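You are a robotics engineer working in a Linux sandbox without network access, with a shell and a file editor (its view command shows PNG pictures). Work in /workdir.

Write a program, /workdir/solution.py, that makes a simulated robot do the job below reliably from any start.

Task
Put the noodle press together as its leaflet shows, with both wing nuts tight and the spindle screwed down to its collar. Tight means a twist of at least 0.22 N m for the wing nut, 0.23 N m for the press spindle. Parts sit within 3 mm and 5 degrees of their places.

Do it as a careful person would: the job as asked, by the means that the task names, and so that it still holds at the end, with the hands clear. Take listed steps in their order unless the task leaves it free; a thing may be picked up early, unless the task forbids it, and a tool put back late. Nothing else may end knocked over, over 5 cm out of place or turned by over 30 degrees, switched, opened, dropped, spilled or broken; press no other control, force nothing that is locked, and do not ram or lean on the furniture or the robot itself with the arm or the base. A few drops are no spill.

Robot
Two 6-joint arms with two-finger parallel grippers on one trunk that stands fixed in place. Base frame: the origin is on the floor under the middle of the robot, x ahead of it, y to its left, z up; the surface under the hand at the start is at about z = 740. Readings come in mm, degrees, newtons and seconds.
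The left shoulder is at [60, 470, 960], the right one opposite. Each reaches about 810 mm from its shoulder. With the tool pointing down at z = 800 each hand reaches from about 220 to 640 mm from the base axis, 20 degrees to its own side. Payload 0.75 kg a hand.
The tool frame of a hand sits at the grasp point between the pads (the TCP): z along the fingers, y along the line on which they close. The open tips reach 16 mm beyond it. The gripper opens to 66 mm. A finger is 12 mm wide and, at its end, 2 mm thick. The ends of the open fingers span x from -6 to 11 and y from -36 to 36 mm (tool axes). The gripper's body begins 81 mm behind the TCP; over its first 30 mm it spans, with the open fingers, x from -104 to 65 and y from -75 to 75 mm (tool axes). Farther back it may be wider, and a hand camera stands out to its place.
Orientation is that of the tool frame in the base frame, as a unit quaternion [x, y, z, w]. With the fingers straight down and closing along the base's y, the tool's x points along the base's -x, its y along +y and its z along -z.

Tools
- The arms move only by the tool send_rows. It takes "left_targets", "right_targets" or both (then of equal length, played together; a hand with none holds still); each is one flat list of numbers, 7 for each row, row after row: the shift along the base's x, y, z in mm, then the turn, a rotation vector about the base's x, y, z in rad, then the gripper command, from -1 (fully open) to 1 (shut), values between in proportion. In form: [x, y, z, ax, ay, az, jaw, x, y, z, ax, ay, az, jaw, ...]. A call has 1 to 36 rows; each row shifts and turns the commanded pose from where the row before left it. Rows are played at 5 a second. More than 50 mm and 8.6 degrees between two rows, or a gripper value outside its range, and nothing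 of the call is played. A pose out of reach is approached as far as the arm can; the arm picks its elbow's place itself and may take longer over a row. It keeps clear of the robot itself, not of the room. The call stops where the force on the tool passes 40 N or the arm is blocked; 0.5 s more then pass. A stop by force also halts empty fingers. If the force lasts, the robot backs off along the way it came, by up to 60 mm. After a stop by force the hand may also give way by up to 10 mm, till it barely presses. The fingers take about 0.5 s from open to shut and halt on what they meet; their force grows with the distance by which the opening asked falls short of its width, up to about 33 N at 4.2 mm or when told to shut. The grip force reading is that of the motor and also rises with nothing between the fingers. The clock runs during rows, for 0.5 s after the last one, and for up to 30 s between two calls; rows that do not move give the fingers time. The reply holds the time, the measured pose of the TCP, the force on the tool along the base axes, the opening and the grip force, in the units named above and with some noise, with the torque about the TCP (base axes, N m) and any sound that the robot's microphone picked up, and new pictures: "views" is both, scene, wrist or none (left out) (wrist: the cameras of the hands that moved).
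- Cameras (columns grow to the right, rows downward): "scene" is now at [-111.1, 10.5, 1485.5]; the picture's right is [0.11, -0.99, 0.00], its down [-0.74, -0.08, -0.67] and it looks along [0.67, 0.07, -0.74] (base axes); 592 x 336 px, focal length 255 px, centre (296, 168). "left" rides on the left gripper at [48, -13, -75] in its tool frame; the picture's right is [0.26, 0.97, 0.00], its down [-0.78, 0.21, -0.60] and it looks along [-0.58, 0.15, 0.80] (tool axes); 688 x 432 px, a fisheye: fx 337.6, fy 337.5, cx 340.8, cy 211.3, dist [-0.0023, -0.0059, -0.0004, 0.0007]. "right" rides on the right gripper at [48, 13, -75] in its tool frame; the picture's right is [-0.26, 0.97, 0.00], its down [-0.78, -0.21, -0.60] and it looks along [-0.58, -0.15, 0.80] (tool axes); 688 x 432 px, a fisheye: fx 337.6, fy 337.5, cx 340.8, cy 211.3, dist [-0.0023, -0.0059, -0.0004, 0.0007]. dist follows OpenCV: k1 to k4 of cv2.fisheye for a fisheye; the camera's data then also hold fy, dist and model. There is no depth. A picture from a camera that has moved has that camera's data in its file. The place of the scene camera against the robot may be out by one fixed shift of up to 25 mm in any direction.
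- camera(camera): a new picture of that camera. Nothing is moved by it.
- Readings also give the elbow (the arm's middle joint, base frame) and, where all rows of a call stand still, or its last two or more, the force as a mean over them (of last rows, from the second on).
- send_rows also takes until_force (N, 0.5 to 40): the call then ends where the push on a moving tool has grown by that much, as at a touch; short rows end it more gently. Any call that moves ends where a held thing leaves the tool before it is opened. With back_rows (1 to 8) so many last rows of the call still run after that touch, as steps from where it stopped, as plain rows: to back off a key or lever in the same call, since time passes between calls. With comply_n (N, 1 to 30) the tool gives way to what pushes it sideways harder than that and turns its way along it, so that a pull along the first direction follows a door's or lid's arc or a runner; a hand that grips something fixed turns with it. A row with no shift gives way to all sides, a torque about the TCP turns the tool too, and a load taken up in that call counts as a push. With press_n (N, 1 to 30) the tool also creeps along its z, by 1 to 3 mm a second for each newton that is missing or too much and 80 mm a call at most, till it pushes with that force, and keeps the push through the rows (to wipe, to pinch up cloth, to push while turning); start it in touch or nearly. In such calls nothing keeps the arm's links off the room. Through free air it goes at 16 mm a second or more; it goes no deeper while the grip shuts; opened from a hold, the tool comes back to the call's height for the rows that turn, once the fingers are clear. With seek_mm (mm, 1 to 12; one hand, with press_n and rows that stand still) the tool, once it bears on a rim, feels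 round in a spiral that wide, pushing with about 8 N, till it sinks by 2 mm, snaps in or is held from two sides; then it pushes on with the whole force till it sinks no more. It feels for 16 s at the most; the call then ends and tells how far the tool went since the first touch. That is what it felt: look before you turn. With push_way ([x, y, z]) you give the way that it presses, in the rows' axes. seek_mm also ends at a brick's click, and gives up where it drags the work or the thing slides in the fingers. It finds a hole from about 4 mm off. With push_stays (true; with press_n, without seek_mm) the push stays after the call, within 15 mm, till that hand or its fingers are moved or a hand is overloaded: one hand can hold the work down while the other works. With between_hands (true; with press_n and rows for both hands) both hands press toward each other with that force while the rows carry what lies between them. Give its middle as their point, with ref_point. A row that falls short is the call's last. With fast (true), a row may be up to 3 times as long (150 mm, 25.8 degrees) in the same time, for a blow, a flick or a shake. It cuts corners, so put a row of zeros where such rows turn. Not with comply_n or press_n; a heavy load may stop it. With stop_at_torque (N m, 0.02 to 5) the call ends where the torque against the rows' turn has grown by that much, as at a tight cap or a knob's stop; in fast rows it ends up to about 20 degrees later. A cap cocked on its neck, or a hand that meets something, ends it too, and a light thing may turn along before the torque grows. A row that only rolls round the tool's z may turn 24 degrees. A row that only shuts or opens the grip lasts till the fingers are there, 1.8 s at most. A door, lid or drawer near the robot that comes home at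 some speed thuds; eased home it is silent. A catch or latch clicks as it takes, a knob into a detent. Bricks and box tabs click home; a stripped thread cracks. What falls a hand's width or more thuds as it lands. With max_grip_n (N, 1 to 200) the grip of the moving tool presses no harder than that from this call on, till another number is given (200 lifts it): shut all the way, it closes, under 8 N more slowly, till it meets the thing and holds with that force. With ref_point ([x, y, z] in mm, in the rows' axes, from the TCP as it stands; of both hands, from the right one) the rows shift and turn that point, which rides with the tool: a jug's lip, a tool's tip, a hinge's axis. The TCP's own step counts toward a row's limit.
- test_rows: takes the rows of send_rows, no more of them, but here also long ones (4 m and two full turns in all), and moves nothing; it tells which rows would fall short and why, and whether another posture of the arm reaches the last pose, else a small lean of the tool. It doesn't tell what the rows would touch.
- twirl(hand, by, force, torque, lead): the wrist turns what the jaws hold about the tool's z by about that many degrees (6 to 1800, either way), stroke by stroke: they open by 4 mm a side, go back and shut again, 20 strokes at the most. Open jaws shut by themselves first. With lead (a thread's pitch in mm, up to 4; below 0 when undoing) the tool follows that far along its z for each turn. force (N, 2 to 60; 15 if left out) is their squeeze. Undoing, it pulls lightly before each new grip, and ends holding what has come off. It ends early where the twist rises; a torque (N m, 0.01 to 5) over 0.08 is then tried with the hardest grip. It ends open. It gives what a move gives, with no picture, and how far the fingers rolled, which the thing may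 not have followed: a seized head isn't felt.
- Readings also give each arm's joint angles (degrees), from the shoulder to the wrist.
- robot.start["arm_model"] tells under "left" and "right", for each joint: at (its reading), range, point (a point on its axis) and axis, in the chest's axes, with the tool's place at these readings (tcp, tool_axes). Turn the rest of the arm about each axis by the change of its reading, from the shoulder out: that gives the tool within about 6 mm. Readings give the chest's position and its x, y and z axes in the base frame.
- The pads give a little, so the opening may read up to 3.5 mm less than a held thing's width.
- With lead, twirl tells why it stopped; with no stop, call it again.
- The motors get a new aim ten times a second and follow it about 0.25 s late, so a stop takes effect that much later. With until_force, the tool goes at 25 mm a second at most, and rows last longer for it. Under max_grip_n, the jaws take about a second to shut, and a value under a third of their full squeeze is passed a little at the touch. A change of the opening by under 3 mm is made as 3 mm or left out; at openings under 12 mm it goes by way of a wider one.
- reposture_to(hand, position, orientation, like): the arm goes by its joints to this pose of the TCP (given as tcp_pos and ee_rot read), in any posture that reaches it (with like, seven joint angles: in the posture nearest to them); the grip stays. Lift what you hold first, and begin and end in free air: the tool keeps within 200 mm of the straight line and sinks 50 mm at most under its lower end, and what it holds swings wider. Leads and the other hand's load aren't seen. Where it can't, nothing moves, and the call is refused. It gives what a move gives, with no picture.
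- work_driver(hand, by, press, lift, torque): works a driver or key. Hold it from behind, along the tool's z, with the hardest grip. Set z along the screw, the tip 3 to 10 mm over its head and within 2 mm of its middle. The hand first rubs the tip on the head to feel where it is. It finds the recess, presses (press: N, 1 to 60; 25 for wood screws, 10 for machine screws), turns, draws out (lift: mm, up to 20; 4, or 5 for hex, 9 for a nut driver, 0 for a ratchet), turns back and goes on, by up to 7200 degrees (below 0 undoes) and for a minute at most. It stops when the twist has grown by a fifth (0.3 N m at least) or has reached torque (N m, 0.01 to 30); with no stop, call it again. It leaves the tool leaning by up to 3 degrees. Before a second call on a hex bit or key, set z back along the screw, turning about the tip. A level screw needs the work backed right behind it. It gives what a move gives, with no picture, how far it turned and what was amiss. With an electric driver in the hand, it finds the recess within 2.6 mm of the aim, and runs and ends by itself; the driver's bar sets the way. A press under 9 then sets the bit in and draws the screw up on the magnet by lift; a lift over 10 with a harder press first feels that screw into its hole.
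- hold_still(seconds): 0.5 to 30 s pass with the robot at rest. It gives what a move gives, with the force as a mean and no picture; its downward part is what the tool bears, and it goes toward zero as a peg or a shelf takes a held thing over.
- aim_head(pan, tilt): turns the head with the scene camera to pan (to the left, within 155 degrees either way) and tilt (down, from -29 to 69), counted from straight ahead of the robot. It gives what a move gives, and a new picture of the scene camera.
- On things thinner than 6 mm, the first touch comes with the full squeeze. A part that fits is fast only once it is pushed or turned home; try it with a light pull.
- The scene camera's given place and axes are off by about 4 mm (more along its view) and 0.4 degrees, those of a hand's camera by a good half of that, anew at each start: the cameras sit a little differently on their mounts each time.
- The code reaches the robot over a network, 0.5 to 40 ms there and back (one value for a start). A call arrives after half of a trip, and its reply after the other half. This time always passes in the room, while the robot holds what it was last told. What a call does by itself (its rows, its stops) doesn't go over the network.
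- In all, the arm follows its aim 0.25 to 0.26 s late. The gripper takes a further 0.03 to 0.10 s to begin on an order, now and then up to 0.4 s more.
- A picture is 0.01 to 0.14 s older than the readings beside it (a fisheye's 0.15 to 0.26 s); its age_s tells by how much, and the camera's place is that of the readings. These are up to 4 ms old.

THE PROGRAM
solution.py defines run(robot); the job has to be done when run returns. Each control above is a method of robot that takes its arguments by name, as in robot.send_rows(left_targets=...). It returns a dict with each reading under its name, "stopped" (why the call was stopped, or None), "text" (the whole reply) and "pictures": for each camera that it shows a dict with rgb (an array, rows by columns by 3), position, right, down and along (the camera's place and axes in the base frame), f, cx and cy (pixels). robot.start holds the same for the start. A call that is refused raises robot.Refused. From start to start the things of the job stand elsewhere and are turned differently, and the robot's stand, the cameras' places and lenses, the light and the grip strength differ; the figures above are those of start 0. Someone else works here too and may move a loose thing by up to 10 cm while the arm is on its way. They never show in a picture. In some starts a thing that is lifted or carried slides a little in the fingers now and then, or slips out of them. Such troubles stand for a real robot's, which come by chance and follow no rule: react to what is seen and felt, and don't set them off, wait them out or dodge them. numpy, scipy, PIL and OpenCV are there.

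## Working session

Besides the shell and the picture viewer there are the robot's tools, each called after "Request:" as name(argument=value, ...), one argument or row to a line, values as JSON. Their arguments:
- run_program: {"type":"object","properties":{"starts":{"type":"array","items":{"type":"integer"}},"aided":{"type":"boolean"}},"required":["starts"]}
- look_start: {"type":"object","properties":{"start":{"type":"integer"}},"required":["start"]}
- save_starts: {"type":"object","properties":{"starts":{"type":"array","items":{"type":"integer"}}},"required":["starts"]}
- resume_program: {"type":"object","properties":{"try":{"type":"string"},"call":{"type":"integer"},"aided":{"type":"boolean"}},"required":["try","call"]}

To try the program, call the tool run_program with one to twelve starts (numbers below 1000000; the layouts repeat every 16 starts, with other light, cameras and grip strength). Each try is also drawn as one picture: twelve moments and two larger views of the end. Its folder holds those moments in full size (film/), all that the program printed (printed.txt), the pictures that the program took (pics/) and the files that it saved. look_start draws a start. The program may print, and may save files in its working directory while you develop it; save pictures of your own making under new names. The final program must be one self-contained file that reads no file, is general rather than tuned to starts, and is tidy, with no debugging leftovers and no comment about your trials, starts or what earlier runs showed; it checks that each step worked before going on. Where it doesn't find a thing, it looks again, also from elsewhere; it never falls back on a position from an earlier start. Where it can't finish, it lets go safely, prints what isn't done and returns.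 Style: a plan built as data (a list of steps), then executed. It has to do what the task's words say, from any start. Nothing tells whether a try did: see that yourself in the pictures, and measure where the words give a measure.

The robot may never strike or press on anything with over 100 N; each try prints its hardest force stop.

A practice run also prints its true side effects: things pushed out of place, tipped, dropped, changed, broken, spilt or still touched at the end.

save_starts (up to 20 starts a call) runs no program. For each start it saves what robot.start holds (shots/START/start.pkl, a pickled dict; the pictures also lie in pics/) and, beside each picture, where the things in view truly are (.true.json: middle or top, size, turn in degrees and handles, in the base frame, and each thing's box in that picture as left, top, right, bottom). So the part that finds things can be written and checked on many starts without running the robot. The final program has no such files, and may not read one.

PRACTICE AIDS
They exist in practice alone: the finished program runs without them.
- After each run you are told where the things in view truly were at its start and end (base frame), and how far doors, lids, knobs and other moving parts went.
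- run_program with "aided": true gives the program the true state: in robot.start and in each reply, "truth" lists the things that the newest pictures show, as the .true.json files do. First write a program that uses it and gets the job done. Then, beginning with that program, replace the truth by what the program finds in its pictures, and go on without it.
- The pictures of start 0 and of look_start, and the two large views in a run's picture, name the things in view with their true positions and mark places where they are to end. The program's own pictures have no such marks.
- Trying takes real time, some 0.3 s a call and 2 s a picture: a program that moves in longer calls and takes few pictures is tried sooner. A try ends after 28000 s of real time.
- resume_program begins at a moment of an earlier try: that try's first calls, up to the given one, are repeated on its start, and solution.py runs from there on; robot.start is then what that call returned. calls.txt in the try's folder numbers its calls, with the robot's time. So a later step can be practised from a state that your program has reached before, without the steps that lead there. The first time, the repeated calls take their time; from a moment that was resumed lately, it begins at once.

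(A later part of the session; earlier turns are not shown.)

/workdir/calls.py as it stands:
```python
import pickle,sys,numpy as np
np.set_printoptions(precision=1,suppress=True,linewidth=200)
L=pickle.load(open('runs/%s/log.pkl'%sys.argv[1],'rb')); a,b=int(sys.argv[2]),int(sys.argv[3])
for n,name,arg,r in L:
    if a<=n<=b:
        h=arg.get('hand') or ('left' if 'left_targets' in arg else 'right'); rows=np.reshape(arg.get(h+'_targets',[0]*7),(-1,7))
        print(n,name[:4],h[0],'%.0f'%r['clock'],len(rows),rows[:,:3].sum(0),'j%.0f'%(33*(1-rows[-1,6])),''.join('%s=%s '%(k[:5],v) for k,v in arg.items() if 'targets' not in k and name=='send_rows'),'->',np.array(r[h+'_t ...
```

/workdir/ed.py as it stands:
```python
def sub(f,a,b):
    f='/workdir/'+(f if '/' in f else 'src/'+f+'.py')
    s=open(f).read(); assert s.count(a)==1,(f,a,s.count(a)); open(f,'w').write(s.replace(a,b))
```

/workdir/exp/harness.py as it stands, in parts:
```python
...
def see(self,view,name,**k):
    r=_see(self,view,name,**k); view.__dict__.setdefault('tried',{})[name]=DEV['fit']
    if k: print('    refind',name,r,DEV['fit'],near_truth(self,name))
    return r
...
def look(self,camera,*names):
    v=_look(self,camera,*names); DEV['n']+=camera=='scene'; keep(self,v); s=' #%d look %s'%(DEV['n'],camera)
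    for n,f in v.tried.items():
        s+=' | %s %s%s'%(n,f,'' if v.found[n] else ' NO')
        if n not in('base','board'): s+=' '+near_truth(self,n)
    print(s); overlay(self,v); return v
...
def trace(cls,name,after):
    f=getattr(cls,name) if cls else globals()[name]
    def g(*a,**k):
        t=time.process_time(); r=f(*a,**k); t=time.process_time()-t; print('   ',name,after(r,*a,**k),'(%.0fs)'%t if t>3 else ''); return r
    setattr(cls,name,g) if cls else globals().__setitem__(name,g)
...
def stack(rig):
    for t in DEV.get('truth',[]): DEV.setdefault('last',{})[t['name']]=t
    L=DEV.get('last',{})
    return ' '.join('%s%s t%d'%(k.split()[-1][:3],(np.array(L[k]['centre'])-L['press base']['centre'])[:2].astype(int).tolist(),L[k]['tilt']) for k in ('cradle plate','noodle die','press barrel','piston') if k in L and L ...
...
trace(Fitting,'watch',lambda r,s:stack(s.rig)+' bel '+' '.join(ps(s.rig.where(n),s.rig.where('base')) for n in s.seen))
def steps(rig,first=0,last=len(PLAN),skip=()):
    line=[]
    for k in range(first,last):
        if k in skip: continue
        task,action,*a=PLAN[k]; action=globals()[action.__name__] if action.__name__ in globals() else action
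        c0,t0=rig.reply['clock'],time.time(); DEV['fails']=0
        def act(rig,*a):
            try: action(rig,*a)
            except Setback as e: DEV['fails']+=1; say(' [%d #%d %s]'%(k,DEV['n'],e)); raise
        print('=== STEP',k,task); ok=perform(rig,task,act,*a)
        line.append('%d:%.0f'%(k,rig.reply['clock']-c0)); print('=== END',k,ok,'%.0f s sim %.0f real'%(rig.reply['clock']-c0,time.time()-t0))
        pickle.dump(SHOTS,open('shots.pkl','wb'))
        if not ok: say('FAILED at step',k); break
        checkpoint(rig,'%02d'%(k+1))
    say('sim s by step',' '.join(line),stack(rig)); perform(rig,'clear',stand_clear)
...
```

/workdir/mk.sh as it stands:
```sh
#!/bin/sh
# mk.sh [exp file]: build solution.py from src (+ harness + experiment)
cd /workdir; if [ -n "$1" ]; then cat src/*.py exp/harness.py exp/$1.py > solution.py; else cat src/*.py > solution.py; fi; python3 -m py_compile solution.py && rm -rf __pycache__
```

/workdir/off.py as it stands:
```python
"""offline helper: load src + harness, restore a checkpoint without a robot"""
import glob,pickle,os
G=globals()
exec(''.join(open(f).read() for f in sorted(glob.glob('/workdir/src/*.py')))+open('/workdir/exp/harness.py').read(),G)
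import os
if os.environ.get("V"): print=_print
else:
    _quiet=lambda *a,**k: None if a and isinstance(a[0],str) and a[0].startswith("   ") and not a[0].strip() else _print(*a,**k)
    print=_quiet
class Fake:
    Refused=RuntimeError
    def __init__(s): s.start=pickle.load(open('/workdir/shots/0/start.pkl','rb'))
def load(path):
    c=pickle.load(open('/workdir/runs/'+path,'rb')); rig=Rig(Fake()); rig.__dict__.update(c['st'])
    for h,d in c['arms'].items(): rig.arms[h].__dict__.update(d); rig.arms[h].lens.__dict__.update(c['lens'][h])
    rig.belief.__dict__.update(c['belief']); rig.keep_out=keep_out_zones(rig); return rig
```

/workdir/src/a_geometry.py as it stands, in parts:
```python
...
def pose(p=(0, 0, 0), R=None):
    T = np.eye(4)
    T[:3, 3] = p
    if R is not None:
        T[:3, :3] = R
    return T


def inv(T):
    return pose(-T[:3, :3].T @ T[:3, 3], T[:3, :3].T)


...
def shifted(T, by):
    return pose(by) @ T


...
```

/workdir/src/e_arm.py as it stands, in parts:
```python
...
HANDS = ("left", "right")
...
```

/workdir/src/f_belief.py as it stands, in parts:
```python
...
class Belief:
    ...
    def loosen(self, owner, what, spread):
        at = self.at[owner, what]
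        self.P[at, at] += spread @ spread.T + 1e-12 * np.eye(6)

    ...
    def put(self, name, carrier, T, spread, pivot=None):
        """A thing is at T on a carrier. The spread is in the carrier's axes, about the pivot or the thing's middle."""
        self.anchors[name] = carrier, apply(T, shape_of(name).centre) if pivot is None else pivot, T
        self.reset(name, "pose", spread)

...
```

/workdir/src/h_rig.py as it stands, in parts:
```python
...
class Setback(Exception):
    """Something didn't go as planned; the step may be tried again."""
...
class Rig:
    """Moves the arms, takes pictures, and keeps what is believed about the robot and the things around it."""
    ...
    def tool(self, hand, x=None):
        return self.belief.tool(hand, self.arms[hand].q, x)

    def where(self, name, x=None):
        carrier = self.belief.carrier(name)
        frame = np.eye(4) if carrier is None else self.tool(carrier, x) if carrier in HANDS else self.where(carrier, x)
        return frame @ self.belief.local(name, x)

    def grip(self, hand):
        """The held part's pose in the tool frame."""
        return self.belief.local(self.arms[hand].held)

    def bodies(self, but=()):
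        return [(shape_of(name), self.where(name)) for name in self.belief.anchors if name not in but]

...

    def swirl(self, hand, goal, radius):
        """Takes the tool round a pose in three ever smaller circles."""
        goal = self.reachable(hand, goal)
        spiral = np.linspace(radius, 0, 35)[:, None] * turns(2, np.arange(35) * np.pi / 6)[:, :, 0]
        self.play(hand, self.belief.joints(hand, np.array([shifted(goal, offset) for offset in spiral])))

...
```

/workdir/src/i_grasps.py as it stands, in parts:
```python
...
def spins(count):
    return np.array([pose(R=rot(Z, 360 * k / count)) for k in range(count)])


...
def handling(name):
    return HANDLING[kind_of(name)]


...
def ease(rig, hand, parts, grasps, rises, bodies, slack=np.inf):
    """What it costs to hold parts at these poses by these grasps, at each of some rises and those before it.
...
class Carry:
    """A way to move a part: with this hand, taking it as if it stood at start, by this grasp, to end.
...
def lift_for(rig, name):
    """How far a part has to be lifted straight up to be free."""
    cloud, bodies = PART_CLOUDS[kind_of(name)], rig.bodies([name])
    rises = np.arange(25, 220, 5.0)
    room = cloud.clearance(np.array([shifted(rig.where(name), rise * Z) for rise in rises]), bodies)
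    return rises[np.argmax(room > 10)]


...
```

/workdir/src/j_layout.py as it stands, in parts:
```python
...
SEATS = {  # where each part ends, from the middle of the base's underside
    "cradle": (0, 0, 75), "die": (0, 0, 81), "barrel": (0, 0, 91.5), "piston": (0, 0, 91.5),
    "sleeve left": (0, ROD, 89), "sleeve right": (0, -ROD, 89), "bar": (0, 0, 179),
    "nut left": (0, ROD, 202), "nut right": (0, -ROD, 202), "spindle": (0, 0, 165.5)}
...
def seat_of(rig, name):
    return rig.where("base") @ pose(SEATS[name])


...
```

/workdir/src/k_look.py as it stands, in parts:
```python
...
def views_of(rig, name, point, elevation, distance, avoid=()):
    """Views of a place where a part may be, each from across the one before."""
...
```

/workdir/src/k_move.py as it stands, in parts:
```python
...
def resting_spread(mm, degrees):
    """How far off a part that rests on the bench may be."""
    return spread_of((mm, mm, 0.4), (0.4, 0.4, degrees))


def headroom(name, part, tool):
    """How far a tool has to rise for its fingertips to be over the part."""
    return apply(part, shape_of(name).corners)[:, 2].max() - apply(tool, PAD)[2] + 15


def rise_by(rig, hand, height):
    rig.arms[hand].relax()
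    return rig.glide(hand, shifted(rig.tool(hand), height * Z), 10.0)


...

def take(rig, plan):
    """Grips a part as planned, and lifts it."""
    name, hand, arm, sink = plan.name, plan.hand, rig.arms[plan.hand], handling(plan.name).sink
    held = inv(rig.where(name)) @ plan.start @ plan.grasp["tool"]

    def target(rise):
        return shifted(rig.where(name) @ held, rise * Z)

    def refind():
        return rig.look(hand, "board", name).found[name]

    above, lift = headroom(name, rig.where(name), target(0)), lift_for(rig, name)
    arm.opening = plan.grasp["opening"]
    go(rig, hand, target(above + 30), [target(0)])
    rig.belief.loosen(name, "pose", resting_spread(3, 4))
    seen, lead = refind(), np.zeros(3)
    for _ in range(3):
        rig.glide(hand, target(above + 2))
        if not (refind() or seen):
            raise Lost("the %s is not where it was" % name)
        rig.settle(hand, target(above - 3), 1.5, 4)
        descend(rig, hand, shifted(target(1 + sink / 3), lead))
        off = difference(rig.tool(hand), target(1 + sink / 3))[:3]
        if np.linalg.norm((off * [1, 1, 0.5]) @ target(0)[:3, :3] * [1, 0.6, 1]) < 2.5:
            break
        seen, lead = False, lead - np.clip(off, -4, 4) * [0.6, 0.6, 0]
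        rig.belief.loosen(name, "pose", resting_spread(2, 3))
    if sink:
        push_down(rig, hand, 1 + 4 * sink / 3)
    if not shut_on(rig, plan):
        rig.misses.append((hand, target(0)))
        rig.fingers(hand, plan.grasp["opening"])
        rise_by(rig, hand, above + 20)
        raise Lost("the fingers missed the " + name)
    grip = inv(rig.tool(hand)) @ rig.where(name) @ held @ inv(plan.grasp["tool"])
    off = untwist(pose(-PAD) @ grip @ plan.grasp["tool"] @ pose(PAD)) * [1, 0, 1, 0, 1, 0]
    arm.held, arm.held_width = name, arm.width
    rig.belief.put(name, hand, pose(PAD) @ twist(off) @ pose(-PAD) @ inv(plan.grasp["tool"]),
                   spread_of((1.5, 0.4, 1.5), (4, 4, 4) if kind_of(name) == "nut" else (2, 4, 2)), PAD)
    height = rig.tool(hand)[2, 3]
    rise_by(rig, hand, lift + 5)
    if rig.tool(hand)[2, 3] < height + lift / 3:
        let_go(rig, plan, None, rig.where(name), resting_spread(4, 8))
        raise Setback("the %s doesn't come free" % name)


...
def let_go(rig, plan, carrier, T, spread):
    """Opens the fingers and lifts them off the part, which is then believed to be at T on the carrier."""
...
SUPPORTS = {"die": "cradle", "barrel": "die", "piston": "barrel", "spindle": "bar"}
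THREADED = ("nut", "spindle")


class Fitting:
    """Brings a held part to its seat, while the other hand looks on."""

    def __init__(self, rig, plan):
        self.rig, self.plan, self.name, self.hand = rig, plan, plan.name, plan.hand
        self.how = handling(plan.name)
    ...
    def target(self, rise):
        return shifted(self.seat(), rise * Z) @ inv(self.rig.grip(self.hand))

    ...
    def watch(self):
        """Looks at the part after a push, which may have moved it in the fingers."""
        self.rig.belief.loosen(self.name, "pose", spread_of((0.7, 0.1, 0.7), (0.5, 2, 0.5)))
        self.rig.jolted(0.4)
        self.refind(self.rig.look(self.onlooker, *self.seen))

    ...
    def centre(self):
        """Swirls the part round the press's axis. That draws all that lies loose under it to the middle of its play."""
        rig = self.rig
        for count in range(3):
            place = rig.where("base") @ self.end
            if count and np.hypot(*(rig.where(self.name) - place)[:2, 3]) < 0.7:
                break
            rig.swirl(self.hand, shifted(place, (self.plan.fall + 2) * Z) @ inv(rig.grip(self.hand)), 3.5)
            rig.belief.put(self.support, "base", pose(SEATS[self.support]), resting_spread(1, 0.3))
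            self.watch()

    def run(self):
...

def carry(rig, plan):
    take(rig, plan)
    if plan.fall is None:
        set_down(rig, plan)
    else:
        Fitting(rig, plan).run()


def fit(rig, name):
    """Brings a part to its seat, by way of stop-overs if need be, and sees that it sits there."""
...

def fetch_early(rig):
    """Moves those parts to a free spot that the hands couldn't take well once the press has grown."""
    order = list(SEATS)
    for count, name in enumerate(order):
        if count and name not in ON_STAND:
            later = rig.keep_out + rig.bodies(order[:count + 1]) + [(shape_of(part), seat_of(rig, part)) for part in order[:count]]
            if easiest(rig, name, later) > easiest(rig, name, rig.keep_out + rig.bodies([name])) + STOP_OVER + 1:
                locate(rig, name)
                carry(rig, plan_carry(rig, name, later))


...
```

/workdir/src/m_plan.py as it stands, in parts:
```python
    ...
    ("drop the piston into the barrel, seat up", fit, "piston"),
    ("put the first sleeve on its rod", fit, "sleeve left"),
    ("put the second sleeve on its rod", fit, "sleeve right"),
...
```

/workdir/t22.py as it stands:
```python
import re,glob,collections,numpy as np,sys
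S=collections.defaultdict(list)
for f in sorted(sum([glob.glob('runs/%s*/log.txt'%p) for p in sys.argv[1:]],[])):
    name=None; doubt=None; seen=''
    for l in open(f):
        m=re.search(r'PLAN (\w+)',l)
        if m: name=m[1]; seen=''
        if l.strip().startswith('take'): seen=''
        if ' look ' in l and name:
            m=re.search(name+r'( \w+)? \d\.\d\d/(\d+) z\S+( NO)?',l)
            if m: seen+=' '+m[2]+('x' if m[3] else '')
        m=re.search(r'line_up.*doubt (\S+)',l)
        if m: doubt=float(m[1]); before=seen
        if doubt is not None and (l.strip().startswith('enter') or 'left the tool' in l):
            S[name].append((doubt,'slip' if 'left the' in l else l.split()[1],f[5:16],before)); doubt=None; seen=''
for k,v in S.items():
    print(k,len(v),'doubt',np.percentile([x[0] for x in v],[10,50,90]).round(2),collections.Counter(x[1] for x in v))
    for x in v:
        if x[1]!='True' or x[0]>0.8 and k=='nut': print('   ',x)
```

```bash
cd /workdir && for s in 87 93 89 97 100 107; do echo "== $s"; sed -n '/=== STEP 5 /,$p' runs/051_start$s/log.txt | grep "swirl\|watch\|lower\|refind" | sed -E 's/ +/ /g; s/\[ /[/g; s/ F\[.*//; s/\] \[([^ ]+ [^ ]+) [^]]*\]/]r(\1)/g' | cut -c1-160; done
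```

```text
== 87
 watch pla[-1,-1] t0 die[0,0] t0 bar[-2,0] t2 bel [-1.8 0.1 94.6]r(0.1 -0.4) [-0.4 -0.2 79.1]r(0. 0.1) 
 lower [0.5 0.4 -1.3]r(-0.2 -0.3) 
 swirl [-0.5 0.9 92.1]r(0.3 -0.6)
 watch pla[-1,0] t0 die[-1,1] t0 bar[-1,0] t1 bel [-0.9 1. 92.1]r(0.5 -0.4) [0. 0. 81.]r(0. 0.) 
 swirl [0.1 -0.3 94.2]r(0.1 -0.1)
 watch pla[-1,0] t0 die[-1,0] t0 bar[-1,-1] t0 bel [-0.1 -0.3 94.2]r(0.3 0.2) [-1.7 -0.1 80.4]r(0.1 -0.3) 
 watch pla[-1,0] t0 die[-1,0] t0 bar[-1,0] t0 pis[-2,1] t1 bel [-1.8 0.8 151.2]r(-1.4 0.1) [-0.3 -0.1 90.9]r(-0.1 -0.) 
 lower [0.6 0.3 41. ]r(-0.3 -0.4) 
 swirl [-0.7 -1.1 133.8]r(-1. 0.2)
 watch pla[-1,0] t0 die[-1,0] t0 bar[-1,-1] t0 pis[-1,-1] t1 bel [-1.1 1. 132.4]r(-1.3 4.6) [-0.9 -0.5 91.2]r(0.2 -0.1) 
 swirl [0.7 -0.2 134.9]r(0.5 -0.)
 watch pla[-1,0] t0 die[0,-1] t0 bar[0,-1] t0 pis[0,-1] t2 bel [0.8 0.2 135. ]r(0.9 0.3) [-0.3 -0.7 91.2]r(0.2 -0.2) 
 swirl [-1.3 0.7 135.9]r(-0.3 0.2)
 watch pla[-1,0] t0 die[0,-1] t0 bar[-1,-1] t0 pis[-2,-1] t3 bel [-1. 0.6 135.9]r(0.2 0.4) [-0.8 -0.5 91.2]r(0.2 -0.1) 
== 93
 watch pla[1,0] t0 die[1,0] t0 bar[0,1] t0 bel [0.5 0.9 95.2]r(-0.1 0.2) [0.5 0.1 79.5]r(0. 0.) 
 lower [-0.4 -0.8 -1.5]r(-0.1 0.1) 
 swirl [-0.5 0.7 89.2]r(-0.6 -0.)
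 watch pla[1,0] t0 die[0,-1] t0 bar[0,0] t1 bel [-0.4 -0.2 89.3]r(-0.6 -1.2) [-1.1 -0.5 80.6]r(0.1 -0.2) 
 watch pla[1,0] t0 die[0,-1] t0 bar[0,0] t0 pis[0,1] t1 bel [0.4 0.9 157. ]r(0.2 -1.) [0. 0.2 90.8]r(0.2 -0.1) 
 lower [-0.7 1.9 40.3]r(0.3 -0.) 
 swirl [1.2 0.9 135.7]r(0. 0.)
 watch pla[1,0] t0 die[0,0] t0 bar[0,0] t0 pis[1,1] t1 bel [-0.8 1.4 134.3]r(-1.7 2.8) [0.8 -0.4 91.2]r(0.2 0.1) 
 swirl [-0.6 0.8 133.8]r(0.1 0.2)
 watch pla[1,0] t0 die[0,0] t0 bar[1,0] t1 pis[0,0] t2 bel [-0.8 1.1 133.3]r(0.1 0.9) [0.6 -0.4 91.3]r(0.2 0.) 
 swirl [1. -0.1 133.4]r(-0.1 -0.2)
 watch pla[1,0] t0 die[1,-1] t0 bar[2,-1] t0 pis[1,-1] t3 bel [1.2 0. 133.5]r(0.1 -0.) [1.3 -0.5 91. ]r(0.3 0.2) 
== 89
 watch pla[0,-1] t0 die[0,0] t0 bar[0,-2] t0 bel [0.3 -1.8 101. ]r(-0.1 0.) [0.1 -0.5 79.7]r(-0. 0.) 
 lower [-0.7 -0.2 -0.7]r(-0.2 0.2) 
 swirl [-1.1 0.1 92.3]r(0.5 -0.3)
 watch pla[0,-1] t0 die[-1,-1] t0 bar[-2,0] t1 bel [-0.5 -0.5 92.1]r(-0.3 -0.7) [0. -1.3 80.7]r(-0. 0.1) 
 swirl [-0.5 0.6 92.4]r(0.2 0.1)
 watch pla[-1,0] t0 die[-1,0] t0 bar[-1,1] t1 bel [0.5 0.4 91.9]r(-0.6 -0.3) [0.1 -0.3 80.8]r(-0. 0.1) 
 watch pla[-1,0] t0 die[-1,1] t0 bar[-2,1] t0 pis[-2,1] t0 bel [-1.8 0.6 156.5]r(0.1 -0.1) [-1.8 1.2 90.3]r(-0.1 -0.1) 
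 lower [0.5 0.7 47.6]r(-0. -0.3) 
 swirl [-0.5 -0.2 134. ]r(-0.6 0.4)
 watch pla[-1,0] t0 die[-1,0] t0 bar[-1,-1] t0 pis[-1,0] t1 bel [-0.6 -0.2 134.2]r(-0.7 0.8) [-0.6 -0.5 91.3]r(0.1 -0.1) 
== 97
 watch pla[1,0] t0 die[2,-2] t0 bar[1,-1] t179 bel [1.6 -0.5 96.3]r(0.3 -0.3) [1.4 -0.5 80.2]r(-0. 0.1) 
 lower [1.1 1.1 -0.7]r(0.2 -0.) 
 swirl [0.6 0.4 92.3]r(-0.1 -0.1)
 watch pla[1,0] t0 die[2,0] t0 bar[1,0] t180 bel [0.2 0.3 92.3]r(0. -0.2) [1. 0. 81.]r(-0. 0.1) 
 watch pla[1,0] t0 die[1,0] t0 bar[1,1] t180 pis[1,0] t0 bel [0.7 0.1 155.9]r(0.2 0.2) [0.3 0.4 90.7]r(-0. 0.1) 
 lower [-0.4 -0.7 32.9]r(-0.2 -0.1) 
 swirl [-0.4 1.3 129.7]r(0. -0.4)
 watch pla[1,0] t0 die[1,1] t0 bar[1,1] t180 pis[0,1] t0 bel [0.3 1.2 128.4]r(-0.4 -1.2) [0.2 -0.5 91.3]r(0.1 0.) 
 swirl [0.2 -0.3 127.9]r(0.2 0.2)
 watch pla[1,0] t0 die[1,0] t0 bar[0,-1] t180 pis[0,0] t1 bel [0.1 -0.6 127.4]r(0.2 0.2) [0.1 -0.2 91.4]r(0. -0.1) 
== 100
 watch pla[0,1] t0 die[0,0] t0 bar[0,0] t0 bel [-0.3 0.5 97.2]r(0.6 -0.1) [-0.1 0.1 79.4]r(0.1 -0.) 
 lower [-0.5 -0.7 -1.3]r(-0. -0.1) 
 swirl [0.6 1.5 91.8]r(0.4 -0.4)
 watch pla[0,1] t0 die[1,1] t0 bar[1,1] t0 bel [0.2 1.2 91.8]r(0.5 -0.2) [0.1 0.5 80.9]r(-0.1 -0.) 
 swirl [-0.5 -0.3 94.7]r(0. 0.1)
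 watch pla[0,1] t0 die[1,0] t0 bar[0,0] t0 bel [-0.4 0. 94.8]r(0.1 -0.1) [-0.7 0.2 80.6]r(-0.1 -0.2) 
 watch pla[0,1] t0 die[1,0] t0 bar[1,-1] t0 pis[0,-1] t1 bel [0.4 -0.9 154.8]r(0.4 0.6) [0.6 -0.3 89.9]r(-0. -0.1) 
 lower [-0.1 -0.8 44.6]r(-0. 0.) 
 swirl [-0.6 -0.3 136. ]r(0.1 0.2)
 watch pla[0,1] t0 die[1,0] t0 bar[0,-1] t0 pis[-1,0] t0 bel [-0.8 -0. 136.1]r(0.1 -0.2) [-0.4 -0.1 91.3]r(0. -0.1) 
 swirl [0.7 -0.3 134.1]r(-0.2 -0.1)
 watch pla[0,1] t0 die[1,0] t0 bar[1,-1] t0 pis[0,-1] t0 bel [0.4 -0.3 134. ]r(0. 0.1) [-0.2 -0.4 91.3]r(-0. -0.1) 
== 107
 watch pla[1,-1] t0 die[0,-1] t0 bar[1,-1] t0 bel [0.5 -1.4 99. ]r(-0.1 1.) [0. -0.4 79.9]r(-0. -0.1) 
 lower [-0.8 -0.5 -1.2]r(0.4 0.1) 
 swirl [-0.1 1.5 91.6]r(0.6 -0.2)
 watch pla[1,-1] t0 die[0,0] t0 bar[0,1] t1 bel [-0.3 -0. 91.5]r(0.5 1.8) [0.1 -0.5 80.7]r(0.1 -0.) 
 watch pla[1,-1] t0 die[0,0] t0 bar[-1,2] t0 pis[-1,2] t1 bel [-0.6 2.6 157.8]r(-0. -0.6) [-0.5 1.8 90.7]r(0. -0.1) 
 lower [0.7 0.5 40.6]r(-0. 0.1) 
 swirl [-1.4 0.1 135.6]r(-0.9 0.1)
 watch pla[1,-1] t0 die[0,0] t0 bar[-1,0] t0 pis[-1,-1] t0 bel [-0.8 1.9 134.3]r(-0.1 -4.6) [-1. -0.3 91.1]r(0.3 -0.2) 
 swirl [0.5 0.7 134.8]r(0.6 0.2)
 watch pla[1,-1] t0 die[1,0] t0 bar[-1,-1] t0 pis[0,0] t2 bel [0.9 1. 134.7]r(1.2 0.6) [-0.8 -0.4 91.1]r(0.2 -0.2) 
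 swirl [0.4 0. 135.3]r(-0.5 0.)
 watch pla[1,-1] t0 die[1,-1] t0 bar[0,-2] t0 pis[-1,-1] t3 bel [0.7 0.1 135.4]r(-1. -0.3) [-0.1 -1.6 91. ]r(0.3 -0.1) 
```

```bash
cd /workdir && python3 - <<'E'
from ed import sub
sub('k_move','''        for count in range(3):
            place = rig.where("base") @ self.end
            if count and np.hypot(*(rig.where(self.name) - place)[:2, 3]) < 0.7:
                break
            rig.swirl(self.hand, shifted(place, (self.plan.fall + 2) * Z) @ inv(rig.grip(self.hand)), 3.5)
            rig.belief.put(self.support, "base", pose(SEATS[self.support]), resting_spread(1, 0.3))
            self.watch()
''','''        for _ in range(3):
            rig.swirl(self.hand, shifted(rig.where("base") @ self.end, (self.plan.fall + 1) * Z) @ inv(rig.grip(self.hand)))
            rig.belief.put(self.support, "base", pose(SEATS[self.support]), resting_spread(1, 0.3))
            rig.look(self.onlooker, "barrel")
            if np.linalg.norm(off_axis(rig)) < 0.9:
                break
''')
sub('k_move','''THREADED = ("nut", "spindle")

''','''THREADED = ("nut", "spindle")


def off_axis(rig):
    """The barrel's shift from the axis of the press."""
    return (rig.middle("barrel") - seat_of(rig, "barrel")[:3, 3]) * [1, 1, 0]

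''')
sub('h_rig','''    def swirl(self, hand, goal, radius):''','''    def swirl(self, hand, goal, radius=3.5):''')
sub('k_move','''def take(rig, plan):
    """Grips a part as planned, and lifts it."""''','''def take(rig, plan):
    """Grips a part as planned."""''')
sub('k_move','''    above, lift = headroom(name, rig.where(name), target(0)), lift_for(rig, name)
''','''    above = headroom(name, rig.where(name), target(0))
''')
sub('k_move','''    height = rig.tool(hand)[2, 3]
    rise_by(rig, hand, lift + 5)
    if rig.tool(hand)[2, 3] < height + lift / 3:
        let_go(rig, plan, None, rig.where(name), resting_spread(4, 8))
        raise Setback("the %s doesn't come free" % name)
''','''

def pick_up(rig, plan):
    name, hand, lift = plan.name, plan.hand, lift_for(rig, plan.name)
    take(rig, plan)
    height = rig.tool(hand)[2, 3]
    rise_by(rig, hand, lift + 5)
    if rig.tool(hand)[2, 3] < height + lift / 3:
        let_go(rig, plan, None, rig.where(name), resting_spread(4, 8))
        raise Setback("the %s doesn't come free" % name)
''')
sub('k_move','''def carry(rig, plan):
    take(rig, plan)''','''def carry(rig, plan):
    pick_up(rig, plan)''')
sub('k_move','''def fetch_early(rig):''','''def centre_stack(rig):
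    """The die, the barrel and the piston each have play, which adds up: sees that they stand on the axis of the press."""
    how = handling("barrel")
    fit(rig, "barrel")
    for allowed in (1.3, 1.5, 1.7):
        rig.belief.loosen("barrel", "pose", resting_spread(2, 0.3))
        for view in islice(views_of(rig, "barrel", rig.middle("barrel"), 30, 150), 2):
            rig.see(view, "barrel")
        parts, plans = rig.where("barrel") @ spins(how.turns), []
        for hand in HANDS:
            costs = ease(rig, hand, parts, how.grasps, (60, 30, 0), rig.keep_out + rig.bodies(["barrel"]))[-1] + how.grasps["cost"]
            p, k = np.unravel_index(costs.argmin(), costs.shape)
            plans.append(Carry(costs.min(), "barrel", hand, parts[p], how.grasps[k], parts[p], 0))
        plan = min(plans, key=lambda plan: plan.cost)
        if np.linalg.norm(off_axis(rig)) < allowed or not np.isfinite(plan.cost):
            return
        take(rig, plan)
        middle = shifted(rig.tool(plan.hand), Z - off_axis(rig))
        for _ in range(2):
            rig.swirl(plan.hand, middle)
        let_go(rig, plan, "base", pose(SEATS["barrel"]), how.play)


def fetch_early(rig):''')
sub('m_plan','''    ("put the first sleeve''','''    ("see that the barrel stands in the middle", centre_stack),
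    ("put the first sleeve''')
s=open('exp/harness.py').read()
s=s.replace('''def steps(rig''','''trace(None,'off_axis',lambda r,rig:'%s %s'%(r[:2].round(1),stack(rig)))
def steps(rig''',1)
open('exp/harness.py','w').write(s)
open('exp/cstack.py','w').write('''
import inspect
def main(robot):
    rig=Rig(robot); steps(rig,0,8)
    # force the fallback twice, by pretending the barrel is off
    global off_axis
    real=off_axis
    for k in range(2):
        n=[0]
        def fake(rig):
            n[0]+=1; r=real(rig); return r if n[0]>1 else r+9*X
        off_axis=fake; steps(rig,7,8)
''')
E
grep -n "take(\|PLAN\[" exp/drop.py fuzz.py | head; ./mk.sh cstack
```

```text
exp/drop.py:24:        task,action,*a=PLAN[k]; action=fit if k>=10 else globals()[action.__name__]; c0=rig.reply['clock']
```

Request:
run_program(
  starts=[103,109,102,104,101,110],
  aided=true,
)

```text
start 103: the program ran to its end; ended at 841 s after 253 calls; force stops 0; side effects: none; picture: runs/052_start103/film.png
truly, at the start (base frame, mm): cradle plate middle [392.0, 240.0, 759.0], turned -90.0 degrees; noodle die middle [584.0, 144.0, 764.0], turned 167.0 degrees; press barrel middle [617.0, 234.0, 789.0], turned -153.0 degrees; piston middle [548.0, 274.0, 781.0], turned -177.0 degrees; spacer sleeve middle [577.0, -207.0, 807.0], turned -90.0 degrees; spacer sleeve middle [577.0, -257.0, 807.0], turned -90.0 degrees; cross bar middle [477.0, 216.0, 760.0], turned 82.0 degrees; wing nut middle [478.0, -284.0, 761.0], turned 25.0 degrees; press spindle middle [577.0, -315.0, 803.0], turned 0.0 degrees; press base middle [507.0, -10.0, 857.0], turned -90.0 degrees; noodle press board middle [507.0, -10.0, 746.0], turned -90.0 degrees
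truly, at the end (base frame, mm): cradle plate middle [507.0, -10.0, 834.0], turned -90.0 degrees; noodle die middle [506.0, -10.0, 845.0], turned -171.0 degrees; press barrel middle [507.0, -10.0, 881.0], turned -93.0 degrees; piston middle [506.0, -10.0, 872.0], turned -105.0 degrees; spacer sleeve middle [577.0, -207.0, 807.0], turned -90.0 degrees; spacer sleeve middle [577.0, -257.0, 807.0], turned -90.0 degrees; cross bar middle [477.0, 216.0, 760.0], turned 82.0 degrees; wing nut middle [666.0, -105.0, 760.0], turned 85.0 degrees; wing nut middle [481.0, -282.0, 760.0], turned 26.0 degrees; press spindle middle [577.0, -315.0, 803.0], turned 0.0 degrees; drying stand middle [577.0, -265.0, 775.0], turned -90.0 degrees
sim s by step 0:21 1:55 2:0 3:131 4:116 5:121 6:109 7:39 pla[0,0] t0 die[1,0] t0 bar[0,0] t0 pis[1,1] t0
sim s by step 7:151 pla[0,0] t0 die[0,0] t0 bar[1,0] t0 pis[0,0] t0
sim s by step 7:87 pla[0,0] t0 die[-1,0] t0 bar[0,0] t0 pis[-1,0] t0
real 1114 s, cpu 116, calls 253, 307 MB

start 109: the program ran to its end; ended at 1036 s after 308 calls; force stops 0; side effects: none; picture: runs/052_start109/film.png
truly, at the start (base frame, mm): cradle plate middle [392.0, 340.0, 759.0], turned -90.0 degrees; noodle die middle [617.0, 261.0, 764.0], turned -11.0 degrees; press barrel middle [583.0, 398.0, 789.0], turned 29.0 degrees; piston middle [509.0, 497.0, 769.0], turned 48.0 degrees; spacer sleeve middle [577.0, -107.0, 807.0], turned -90.0 degrees; spacer sleeve middle [577.0, -157.0, 807.0], turned -90.0 degrees; cross bar middle [482.0, 340.0, 760.0], turned -90.0 degrees; wing nut middle [629.0, -275.0, 761.0], turned -154.0 degrees; wing nut middle [348.0, -55.0, 761.0], turned -55.0 degrees; press spindle middle [577.0, -215.0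, 803.0], turned 0.0 degrees; press base middle [507.0, 90.0, 857.0], turned -90.0 degrees; noodle press board middle [507.0, 90.0, 746.0], turned -90.0 degrees; staff t-shirt middle [674.0, 623.0, 784.0], its own corners (two of the hem, then the upper outer ends) [[580.0, 614.0, 744.0], [684.0, 642.0, 742.0], [593.0, 493.0, 752.0], [604.0, 682.0, 741.0]], the middle of its top edge [785.0, 590.0, 745.0], 12% lying open
truly, at the end (base frame, mm): cradle plate middle [507.0, 90.0, 834.0], turned 90.0 degrees; noodle die middle [507.0, 90.0, 845.0], turned -66.0 degrees; press barrel middle [507.0, 90.0, 881.0], turned -146.0 degrees; piston middle [507.0, 90.0, 872.0], turned -56.0 degrees; spacer sleeve middle [577.0, -107.0, 807.0], turned -90.0 degrees; spacer sleeve middle [577.0, -157.0, 807.0], turned -90.0 degrees; cross bar middle [482.0, 340.0, 760.0], turned -90.0 degrees; wing nut middle [632.0, -274.0, 760.0], turned -154.0 degrees; wing nut middle [350.0, -58.0, 760.0], turned -55.0 degrees; press spindle middle [577.0, -215.0, 803.0], turned 0.0 degrees
sim s by step 0:21 1:101 2:0 3:130 4:112 5:130 6:120 7:86 pla[0,0] t0 die[0,0] t0 bar[0,0] t0 pis[0,0] t0
sim s by step 7:154 pla[0,0] t0 die[-1,1] t0 bar[-1,1] t0 pis[0,1] t0
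sim s by step 7:154 pla[0,0] t0 die[0,0] t0 bar[0,0] t0 pis[0,0] t0
real 1357 s, cpu 143, calls 308, 368 MB

start 102: the program ran to its end; ended at 1061 s after 304 calls; force stops 0; side effects: none; picture: runs/052_start102/film.png
truly, at the start (base frame, mm): cradle plate middle [392.0, 190.0, 759.0], turned -90.0 degrees; noodle die middle [638.0, 237.0, 764.0], turned 146.0 degrees; press barrel middle [524.0, 344.0, 777.0], turned 110.0 degrees; piston middle [562.0, 265.0, 781.0], turned -90.0 degrees; spacer sleeve middle [577.0, -257.0, 807.0], turned -90.0 degrees; spacer sleeve middle [577.0, -307.0, 807.0], turned -90.0 degrees; cross bar middle [482.0, 190.0, 760.0], turned -90.0 degrees; press spindle middle [577.0, -365.0, 803.0], turned 0.0 degrees; press base middle [507.0, -60.0, 857.0], turned -90.0 degrees
truly, at the end (base frame, mm): cradle plate middle [507.0, -60.0, 834.0], turned -90.0 degrees; noodle die middle [506.0, -60.0, 845.0], turned 19.0 degrees; press barrel middle [507.0, -61.0, 881.0], turned 131.0 degrees; piston middle [507.0, -60.0, 872.0], turned -46.0 degrees; spacer sleeve middle [577.0, -257.0, 807.0], turned -90.0 degrees; spacer sleeve middle [577.0, -307.0, 807.0], turned -90.0 degrees; cross bar middle [482.0, 190.0, 760.0], turned -90.0 degrees; wing nut middle [675.0, -340.0, 760.0], turned 84.0 degrees; wing nut middle [651.0, -251.0, 760.0], turned 172.0 degrees; press spindle middle [577.0, -365.0, 803.0], turned 0.0 degrees; drying stand middle [577.0, -315.0, 775.0], turned -90.0 degrees
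sim s by step 0:21 1:254 2:0 3:108 4:139 5:120 6:109 7:108 pla[0,0] t0 die[-1,0] t0 bar[-1,0] t0 pis[-1,0] t0
sim s by step 7:86 pla[0,0] t0 die[-1,-1] t0 bar[-1,-1] t0 pis[-1,0] t0
sim s by step 7:85 pla[0,0] t0 die[-1,0] t0 bar[0,-1] t0 pis[0,0] t0
real 1356 s, cpu 174, calls 304, 476 MB

start 104: the program ran to its end; ended at 803 s after 255 calls; force stops 0; side effects: none; picture: runs/052_start104/film.png
truly, at the start (base frame, mm): cradle plate middle [292.0, 140.0, 759.0], turned -90.0 degrees; noodle die middle [537.0, 38.0, 764.0], turned -10.0 degrees; press barrel middle [484.0, 134.0, 789.0], turned 24.0 degrees; piston middle [477.0, 240.0, 781.0], turned -105.0 degrees; spacer sleeve middle [477.0, -307.0, 807.0], turned -90.0 degrees; spacer sleeve middle [477.0, -357.0, 807.0], turned -90.0 degrees; cross bar middle [382.0, 140.0, 760.0], turned -90.0 degrees; wing nut middle [412.0, -310.0, 761.0], turned -55.0 degrees; wing nut middle [504.0, -188.0, 761.0], turned -52.0 degrees; press spindle middle [477.0, -415.0, 803.0], turned 0.0 degrees; press base middle [407.0, -110.0, 857.0], turned -90.0 degrees; noodle press board middle [407.0, -110.0, 746.0], turned -90.0 degrees; drying stand middle [477.0, -365.0, 775.0], turned -90.0 degrees; noodle press leaflet middle [707.0, -94.0, 873.0], turned -90.0 degrees
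truly, at the end (base frame, mm): cradle plate middle [407.0, -110.0, 834.0], turned -90.0 degrees; noodle die middle [407.0, -111.0, 845.0], turned 146.0 degrees; press barrel middle [408.0, -110.0, 881.0], turned 12.0 degrees; piston middle [407.0, -111.0, 872.0], turned 143.0 degrees; spacer sleeve middle [477.0, -307.0, 807.0], turned -90.0 degrees; spacer sleeve middle [477.0, -357.0, 807.0], turned -90.0 degrees; cross bar middle [382.0, 140.0, 760.0], turned -90.0 degrees; wing nut middle [414.0, -313.0, 760.0], turned -55.0 degrees; press spindle middle [477.0, -415.0, 803.0], turned 0.0 degrees; drying stand middle [477.0, -365.0, 775.0], turned -90.0 degrees; staff t-shirt middle [574.0, 422.0, 784.0], its own corners (two of the hem, then the upper outer ends) [[480.0, 414.0, 744.0], [584.0, 441.0, 742.0], [493.0, 293.0, 752.0], [504.0, 482.0, 741.0]], the middle of its top edge [685.0, 390.0, 745.0], 12% lying open; folded staff t-shirt middle [407.0, 681.0, 769.0], turned -89.0 degrees; folded staff t-shirt middle [402.0, 675.0, 750.0], turned -91.0 degrees; press base middle [407.0, -110.0, 857.0], turned -90.0 degrees
sim s by step 0:20 1:56 2:0 3:152 4:142 5:109 6:124 7:20 pla[0,1] t0 die[0,0] t0 bar[0,-1] t0 pis[0,-1] t0
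sim s by step 7:77 pla[0,0] t0 die[-1,-1] t0 bar[-1,-1] t0 pis[-2,-1] t0
sim s by step 7:80 pla[0,0] t0 die[0,-1] t0 bar[1,0] t0 pis[0,-1] t0
real 1124 s, cpu 126, calls 255, 302 MB

start 101: the program ran to its end; ended at 910 s after 292 calls; force stops 0; side effects: none; picture: runs/052_start101/film.png
truly, at the start (base frame, mm): cradle plate middle [292.0, 140.0, 759.0], turned -90.0 degrees; noodle die middle [467.0, 70.0, 764.0], turned -90.0 degrees; press barrel middle [526.0, 224.0, 789.0], turned 179.0 degrees; piston middle [430.0, 303.0, 769.0], turned -20.0 degrees; spacer sleeve middle [477.0, -307.0, 807.0], turned -90.0 degrees; spacer sleeve middle [477.0, -357.0, 807.0], turned -90.0 degrees; cross bar middle [362.0, 159.0, 760.0], turned -95.0 degrees; wing nut middle [228.0, -178.0, 750.0], turned 0.0 degrees; wing nut middle [374.0, -344.0, 761.0], turned -167.0 degrees; press spindle middle [477.0, -415.0, 803.0], turned 0.0 degrees; press base middle [407.0, -110.0, 857.0], turned -90.0 degrees; noodle press board middle [407.0, -110.0, 746.0], turned -90.0 degrees; drying stand middle [477.0, -365.0, 775.0], turned -90.0 degrees
truly, at the end (base frame, mm): cradle plate middle [408.0, -110.0, 834.0], turned -90.0 degrees; noodle die middle [407.0, -110.0, 845.0], turned 32.0 degrees; press barrel middle [407.0, -110.0, 881.0], turned 106.0 degrees; piston middle [407.0, -110.0, 872.0], turned 160.0 degrees; spacer sleeve middle [477.0, -307.0, 807.0], turned -90.0 degrees; spacer sleeve middle [477.0, -357.0, 807.0], turned -90.0 degrees; cross bar middle [362.0, 159.0, 760.0], turned -95.0 degrees; wing nut middle [227.0, -178.0, 750.0], turned 0.0 degrees; wing nut middle [377.0, -344.0, 760.0], turned -167.0 degrees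; press spindle middle [477.0, -415.0, 803.0], turned 0.0 degrees; drying stand middle [477.0, -365.0, 775.0], turned -90.0 degrees; staff t-shirt middle [574.0, 422.0, 784.0], its own corners (two of the hem, then the upper outer ends) [[480.0, 414.0, 744.0], [584.0, 441.0, 742.0], [493.0, 293.0, 752.0], [504.0, 482.0, 741.0]], the middle of its top edge [685.0, 390.0, 745.0], 12% lying open; folded staff t-shirt middle [407.0, 681.0, 769.0], turned -89.0 degrees; folded staff t-shirt middle [402.0, 675.0, 750.0], turned -91.0 degrees; press base middle [407.0, -110.0, 857.0], turned -90.0 degrees
 [3 #51 the fingers missed the cradle]
 [4 #112 the die has slipped out of the fingers]
sim s by step 0:19 1:54 2:0 3:223 4:184 5:117 6:88 7:20 pla[1,0] t0 die[0,0] t0 bar[0,0] t0 pis[0,0] t0
sim s by step 7:86 pla[1,0] t0 die[0,-1] t0 bar[0,-1] t0 pis[0,-1] t0
sim s by step 7:84 pla[1,0] t0 die[0,0] t0 bar[0,0] t0 pis[0,0] t0
real 1197 s, cpu 141, calls 292, 311 MB

start 110: the program ran to its end; ended at 959 s after 288 calls; force stops 0; side effects: none; picture: runs/052_start110/film.png
truly, at the start (base frame, mm): cradle plate middle [385.0, 322.0, 759.0], turned -85.0 degrees; noodle die middle [326.0, 77.0, 760.0], turned -18.0 degrees; press barrel middle [531.0, 398.0, 777.0], turned -179.0 degrees; piston middle [622.0, 334.0, 781.0], turned 162.0 degrees; spacer sleeve middle [577.0, -207.0, 807.0], turned -90.0 degrees; spacer sleeve middle [577.0, -257.0, 807.0], turned -90.0 degrees; cross bar middle [554.0, 266.0, 760.0], turned 81.0 degrees; wing nut middle [460.0, -389.0, 750.0], turned 97.0 degrees; wing nut middle [399.0, -45.0, 761.0], turned -86.0 degrees; press spindle middle [577.0, -315.0, 803.0], turned 0.0 degrees; press base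 middle [507.0, -10.0, 857.0], turned -90.0 degrees; noodle press board middle [507.0, -10.0, 746.0], turned -90.0 degrees
truly, at the end (base frame, mm): cradle plate middle [507.0, -10.0, 834.0], turned 90.0 degrees; noodle die middle [506.0, -10.0, 845.0], turned 136.0 degrees; press barrel middle [508.0, -10.0, 881.0], turned -134.0 degrees; piston middle [507.0, -10.0, 872.0], turned 105.0 degrees; spacer sleeve middle [577.0, -207.0, 807.0], turned -90.0 degrees; spacer sleeve middle [577.0, -257.0, 807.0], turned -90.0 degrees; cross bar middle [554.0, 266.0, 760.0], turned 81.0 degrees; wing nut middle [460.0, -390.0, 750.0], turned 97.0 degrees; wing nut middle [399.0, -42.0, 760.0], turned -86.0 degrees; press spindle middle [577.0, -315.0, 803.0], turned 0.0 degrees; drying stand middle [577.0, -265.0, 775.0], turned -90.0 degrees
sim s by step 0:21 1:56 2:0 3:186 4:102 5:125 6:130 7:161 pla[0,0] t0 die[0,0] t0 bar[0,1] t0 pis[-1,1] t0
sim s by step 7:84 pla[0,0] t0 die[0,0] t0 bar[0,1] t0 pis[-1,0] t0
sim s by step 7:83 pla[0,0] t0 die[-1,0] t0 bar[1,0] t0 pis[0,0] t0
real 1292 s, cpu 136, calls 288, 304 MB
```

```bash
cd /workdir && grep -h "refind\|ASTRAY" runs/05[12]*/log.txt | cut -c1-120; python3 t22.py 051 052 | cut -c1-150; sed -n '/=== STEP 3 /,/#51 the/p' runs/052_start101/log.txt | cut -c1-170; python3 calls.py 052_start101 36 51; echo; python3 calls.py 052_start101 103 112;  grep "PLAN die" runs/052_start101/log.txt runs/051_start100/log.txt; python3 calls.py 051_start100 73 79
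```

```text
cradle 14 doubt [0.52 0.67 0.85] Counter({'True': 12, 'False': 2})
    (0.88, 'False', '051_start89', ' 120 61 79 85 160 172')
    (0.51, 'False', '052_start11', ' 113 119 256 289')
die 12 doubt [0.48 0.63 0.71] Counter({'True': 12})
barrel 12 doubt [0.6  0.66 0.72] Counter({'True': 12})
piston 12 doubt [0.53 0.66 0.75] Counter({'True': 12})
=== STEP 3 slide the cradle plate down the rods
 #25 look left | base 0.75/226 z1.0 | board 0.72/59 z0.6
 #28 look left | base 0.66/293 z1.7 | board 0.80/53 z0.7
    lay cradle at[292 140 759] t0 err[ 0.5 -0.4  0.2] y-90 t0 dz1.5 
    examine cradle True 
    plan_carry PLAN cradle r 2.1 fall20 pt[28  0 12] w7 take 20/-90 put 20/-90 
 #32 look right | base 0.00/0 z0.0 NO | board 0.57/14 z1.0 NO | cradle 0.33/146 z2.9 at[297 141 759] t1 err[-1.8 62.3  0. ] y-90 t0
 #34 look right | base 0.00/0 z0.0 NO | board 0.42/6 z0.2 NO | cradle 0.29/150 z1.6 at[297 142 759] t1 err[-1.7 63.1 -0. ] y-90 t0
    settle 2.6|5 0.8|-2
 #39 look right | base 0.00/0 z0.0 NO | board 0.46/7 z0.1 NO | cradle 0.36/149 z2.2 at[298 141 759] t1 err[-1.4 61.8 -0.2] y-90 t0
    settle 2.8|9 1.4|-1
 #44 look right | base 0.00/0 z0.0 NO | board 0.56/11 z0.6 NO | cradle 0.37/167 z0.9 at[298 140 759] t0 err[-1.2 61.  -0.3] y-90 t0
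    settle 0.6|5 0.7|-0
 [3 #51 the fingers missed the cradle]
36 send r 141 5 [ 2.   2.9 -5.4] j26  -> [272.1 147.6 789.3] F [ -5 -11   6] w 25.7 
37 send r 143 5 [ 0.2  0.1 -5.1] j26  -> [273.1 149.5 789.3] F [-3 -8  8] w 25.7 
38 send r 144 5 [ 1.3  2.4 40.9] j26  -> [272.2 146.4 800.8] F [ 2  5 -3] w 26.1 
39 send r 145 1 [0.  0.  0.1] j26 views=wrist  -> [272.2 146.4 800.8] F [ 2  6 -3] w 26.1 
40 send r 148 10 [ -4.3  -8.5 -32.7] j26  -> [269.9 142.8 790.9] F [0 1 3] w 26.1 
41 send r 149 5 [  0.   -1.3 -10.7] j26  -> [270.7 143.7 788.8] F [-2 -2  8] w 25.7 
42 send r 151 5 [ 0.1  0.1 -5. ] j26  -> [271.1 144.4 788.8] F [ -5 -12  13] w 25.4 
43 send r 152 5 [ 3.8  8.2 45.6] j26  -> [271.2 143.6 796.6] F [ 0  0 -3] w 26.1 
44 send r 153 1 [0. 0. 0.] j26 views=wrist  -> [271.3 143.6 796.6] F [ 0  0 -4] w 26.1 
45 send r 156 10 [ -3.2  -6.7 -28.9] j26  -> [270.4 142.6 791.1] F [-1 -2  3] w 26.1 
46 send r 157 5 [ -0.1  -2.4 -11.3] j26  -> [271.6 143.3 788.8] F [ 0  2 10] w 25.7 
47 send r 159 5 [ 0.1  0.  -5. ] j26  -> [272.1 144.4 788.9] F [ 1  2 12] w 25.4 
48 send r 160 5 [1.4 3.3 0.2] j26  -> [273.2 146.9 788.8] F [ -5 -13  11] w 25.7 
49 send r 162 3 [ 0.   7.7 25.9] j0 max_g=200  -> [272.4 146.7 789.2] F [-1 -3 -1] w 0.0 
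50 send r 163 3 [-0.9 -0.1  0.3] j26 max_g=200  -> [272.2 147.  791.5] F [-3 -7  0] w 26.1 
51 send r 165 7 [-0.1  1.4 50.8] j26  -> [270.3 147.1 828.4] F [ 0  1 -3] w 26.1 

103 send l 312 1 [ 0.  -0.1  0. ] j66 views=wrist  -> [482.6  71.3 845.8] F [-11   8   0] w 66.0 
104 send l 320 31 [-28.3  -2.4 -25.3] j66  -> [455.5  66.9 826.6] F [ 0 -1  2] w 66.0 
105 send l 320 1 [0. 0. 0.] j66 views=wrist  -> [455.6  66.9 826.6] F [ 0 -1  3] w 66.0 
106 send l 322 5 [ -3.2  -4.3 -25.7] j66  -> [452.   68.3 796. ] F [-4  3  4] w 66.0 
107 send l 323 1 [0. 0. 0.] j66 views=wrist  -> [452.   68.3 796. ] F [-3  4  3] w 66.0 
108 send l 325 10 [ 1.6  0.2 -4.8] j66  -> [453.3  68.6 791.8] F [-2  3  4] w 66.0 
109 send l 327 6 [  4.1   3.7 -16.8] j66  -> [454.   69.7 774.4] F [-5  2  3] w 66.0 
110 send l 328 3 [-1.9 -0.4  2.8] j0 max_g=200  -> [452.5  69.2 774.5] F [-1  0  0] w 57.1 
111 send l 330 6 [-1.9  0.5 34.9] j0  -> [450.7  70.4 798.7] F [ 5 -4 -9] w 57.1 
112 send l 337 36 [-103.8  -17.6   60.6] j0  -> [421.7  58.1 820. ] F [-1  2  1] w 0.0 stopped in row 11 (left hand): the held thing left
runs/052_start101/log.txt:    plan_carry PLAN die l 1.2 fall0 pt[ 0  0 19] w58 take 60/120 put 60/165 
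runs/052_start101/log.txt:    plan_carry PLAN die l 1.1 fall0 pt[ 0  0 19] w58 take 60/59 put 60/165 
runs/051_start100/log.txt:    plan_carry PLAN die l 0.5 fall0 pt[ 0  0 19] w58 take 0/-68 put 0/-66 
runs/051_start100/log.txt:    plan_carry PLAN die l 0.5 fall0 pt[ 0  0 19] w58 take 0/-155 put 0/-77 
73 send l 241 1 [0. 0. 0.] j66 views=wrist  -> [278.   22.6 798.8] F [0 3 2] w 66.0 
74 send l 244 10 [ 5.7  1.  -6.4] j66  -> [279.1  19.4 794.1] F [-1 -1  3] w 66.0 
75 send l 246 10 [ 0.1  1.7 -0.4] j66  -> [279.7  21.3 792.7] F [0 0 2] w 66.0 
76 send l 248 6 [ -1.2  -0.7 -15. ] j66  -> [279.   21.7 779.1] F [ 0 -2  2] w 66.0 
77 send l 249 3 [-0.3 -4.2  9.4] j0 max_g=200  -> [278.8  22.1 778.9] F [0 0 0] w 57.0 
78 send l 251 6 [-0.8 -3.4 38.8] j0  -> [278.7  22.2 807.3] F [ 0 -2 -5] w 57.0 
79 send l 256 21 [71.2 34.3 82.5] j0  -> [338.9  37.7 903.1] F [ 3 -5  0] w 0.0 stopped in row 20 (left hand): the held thing left
```

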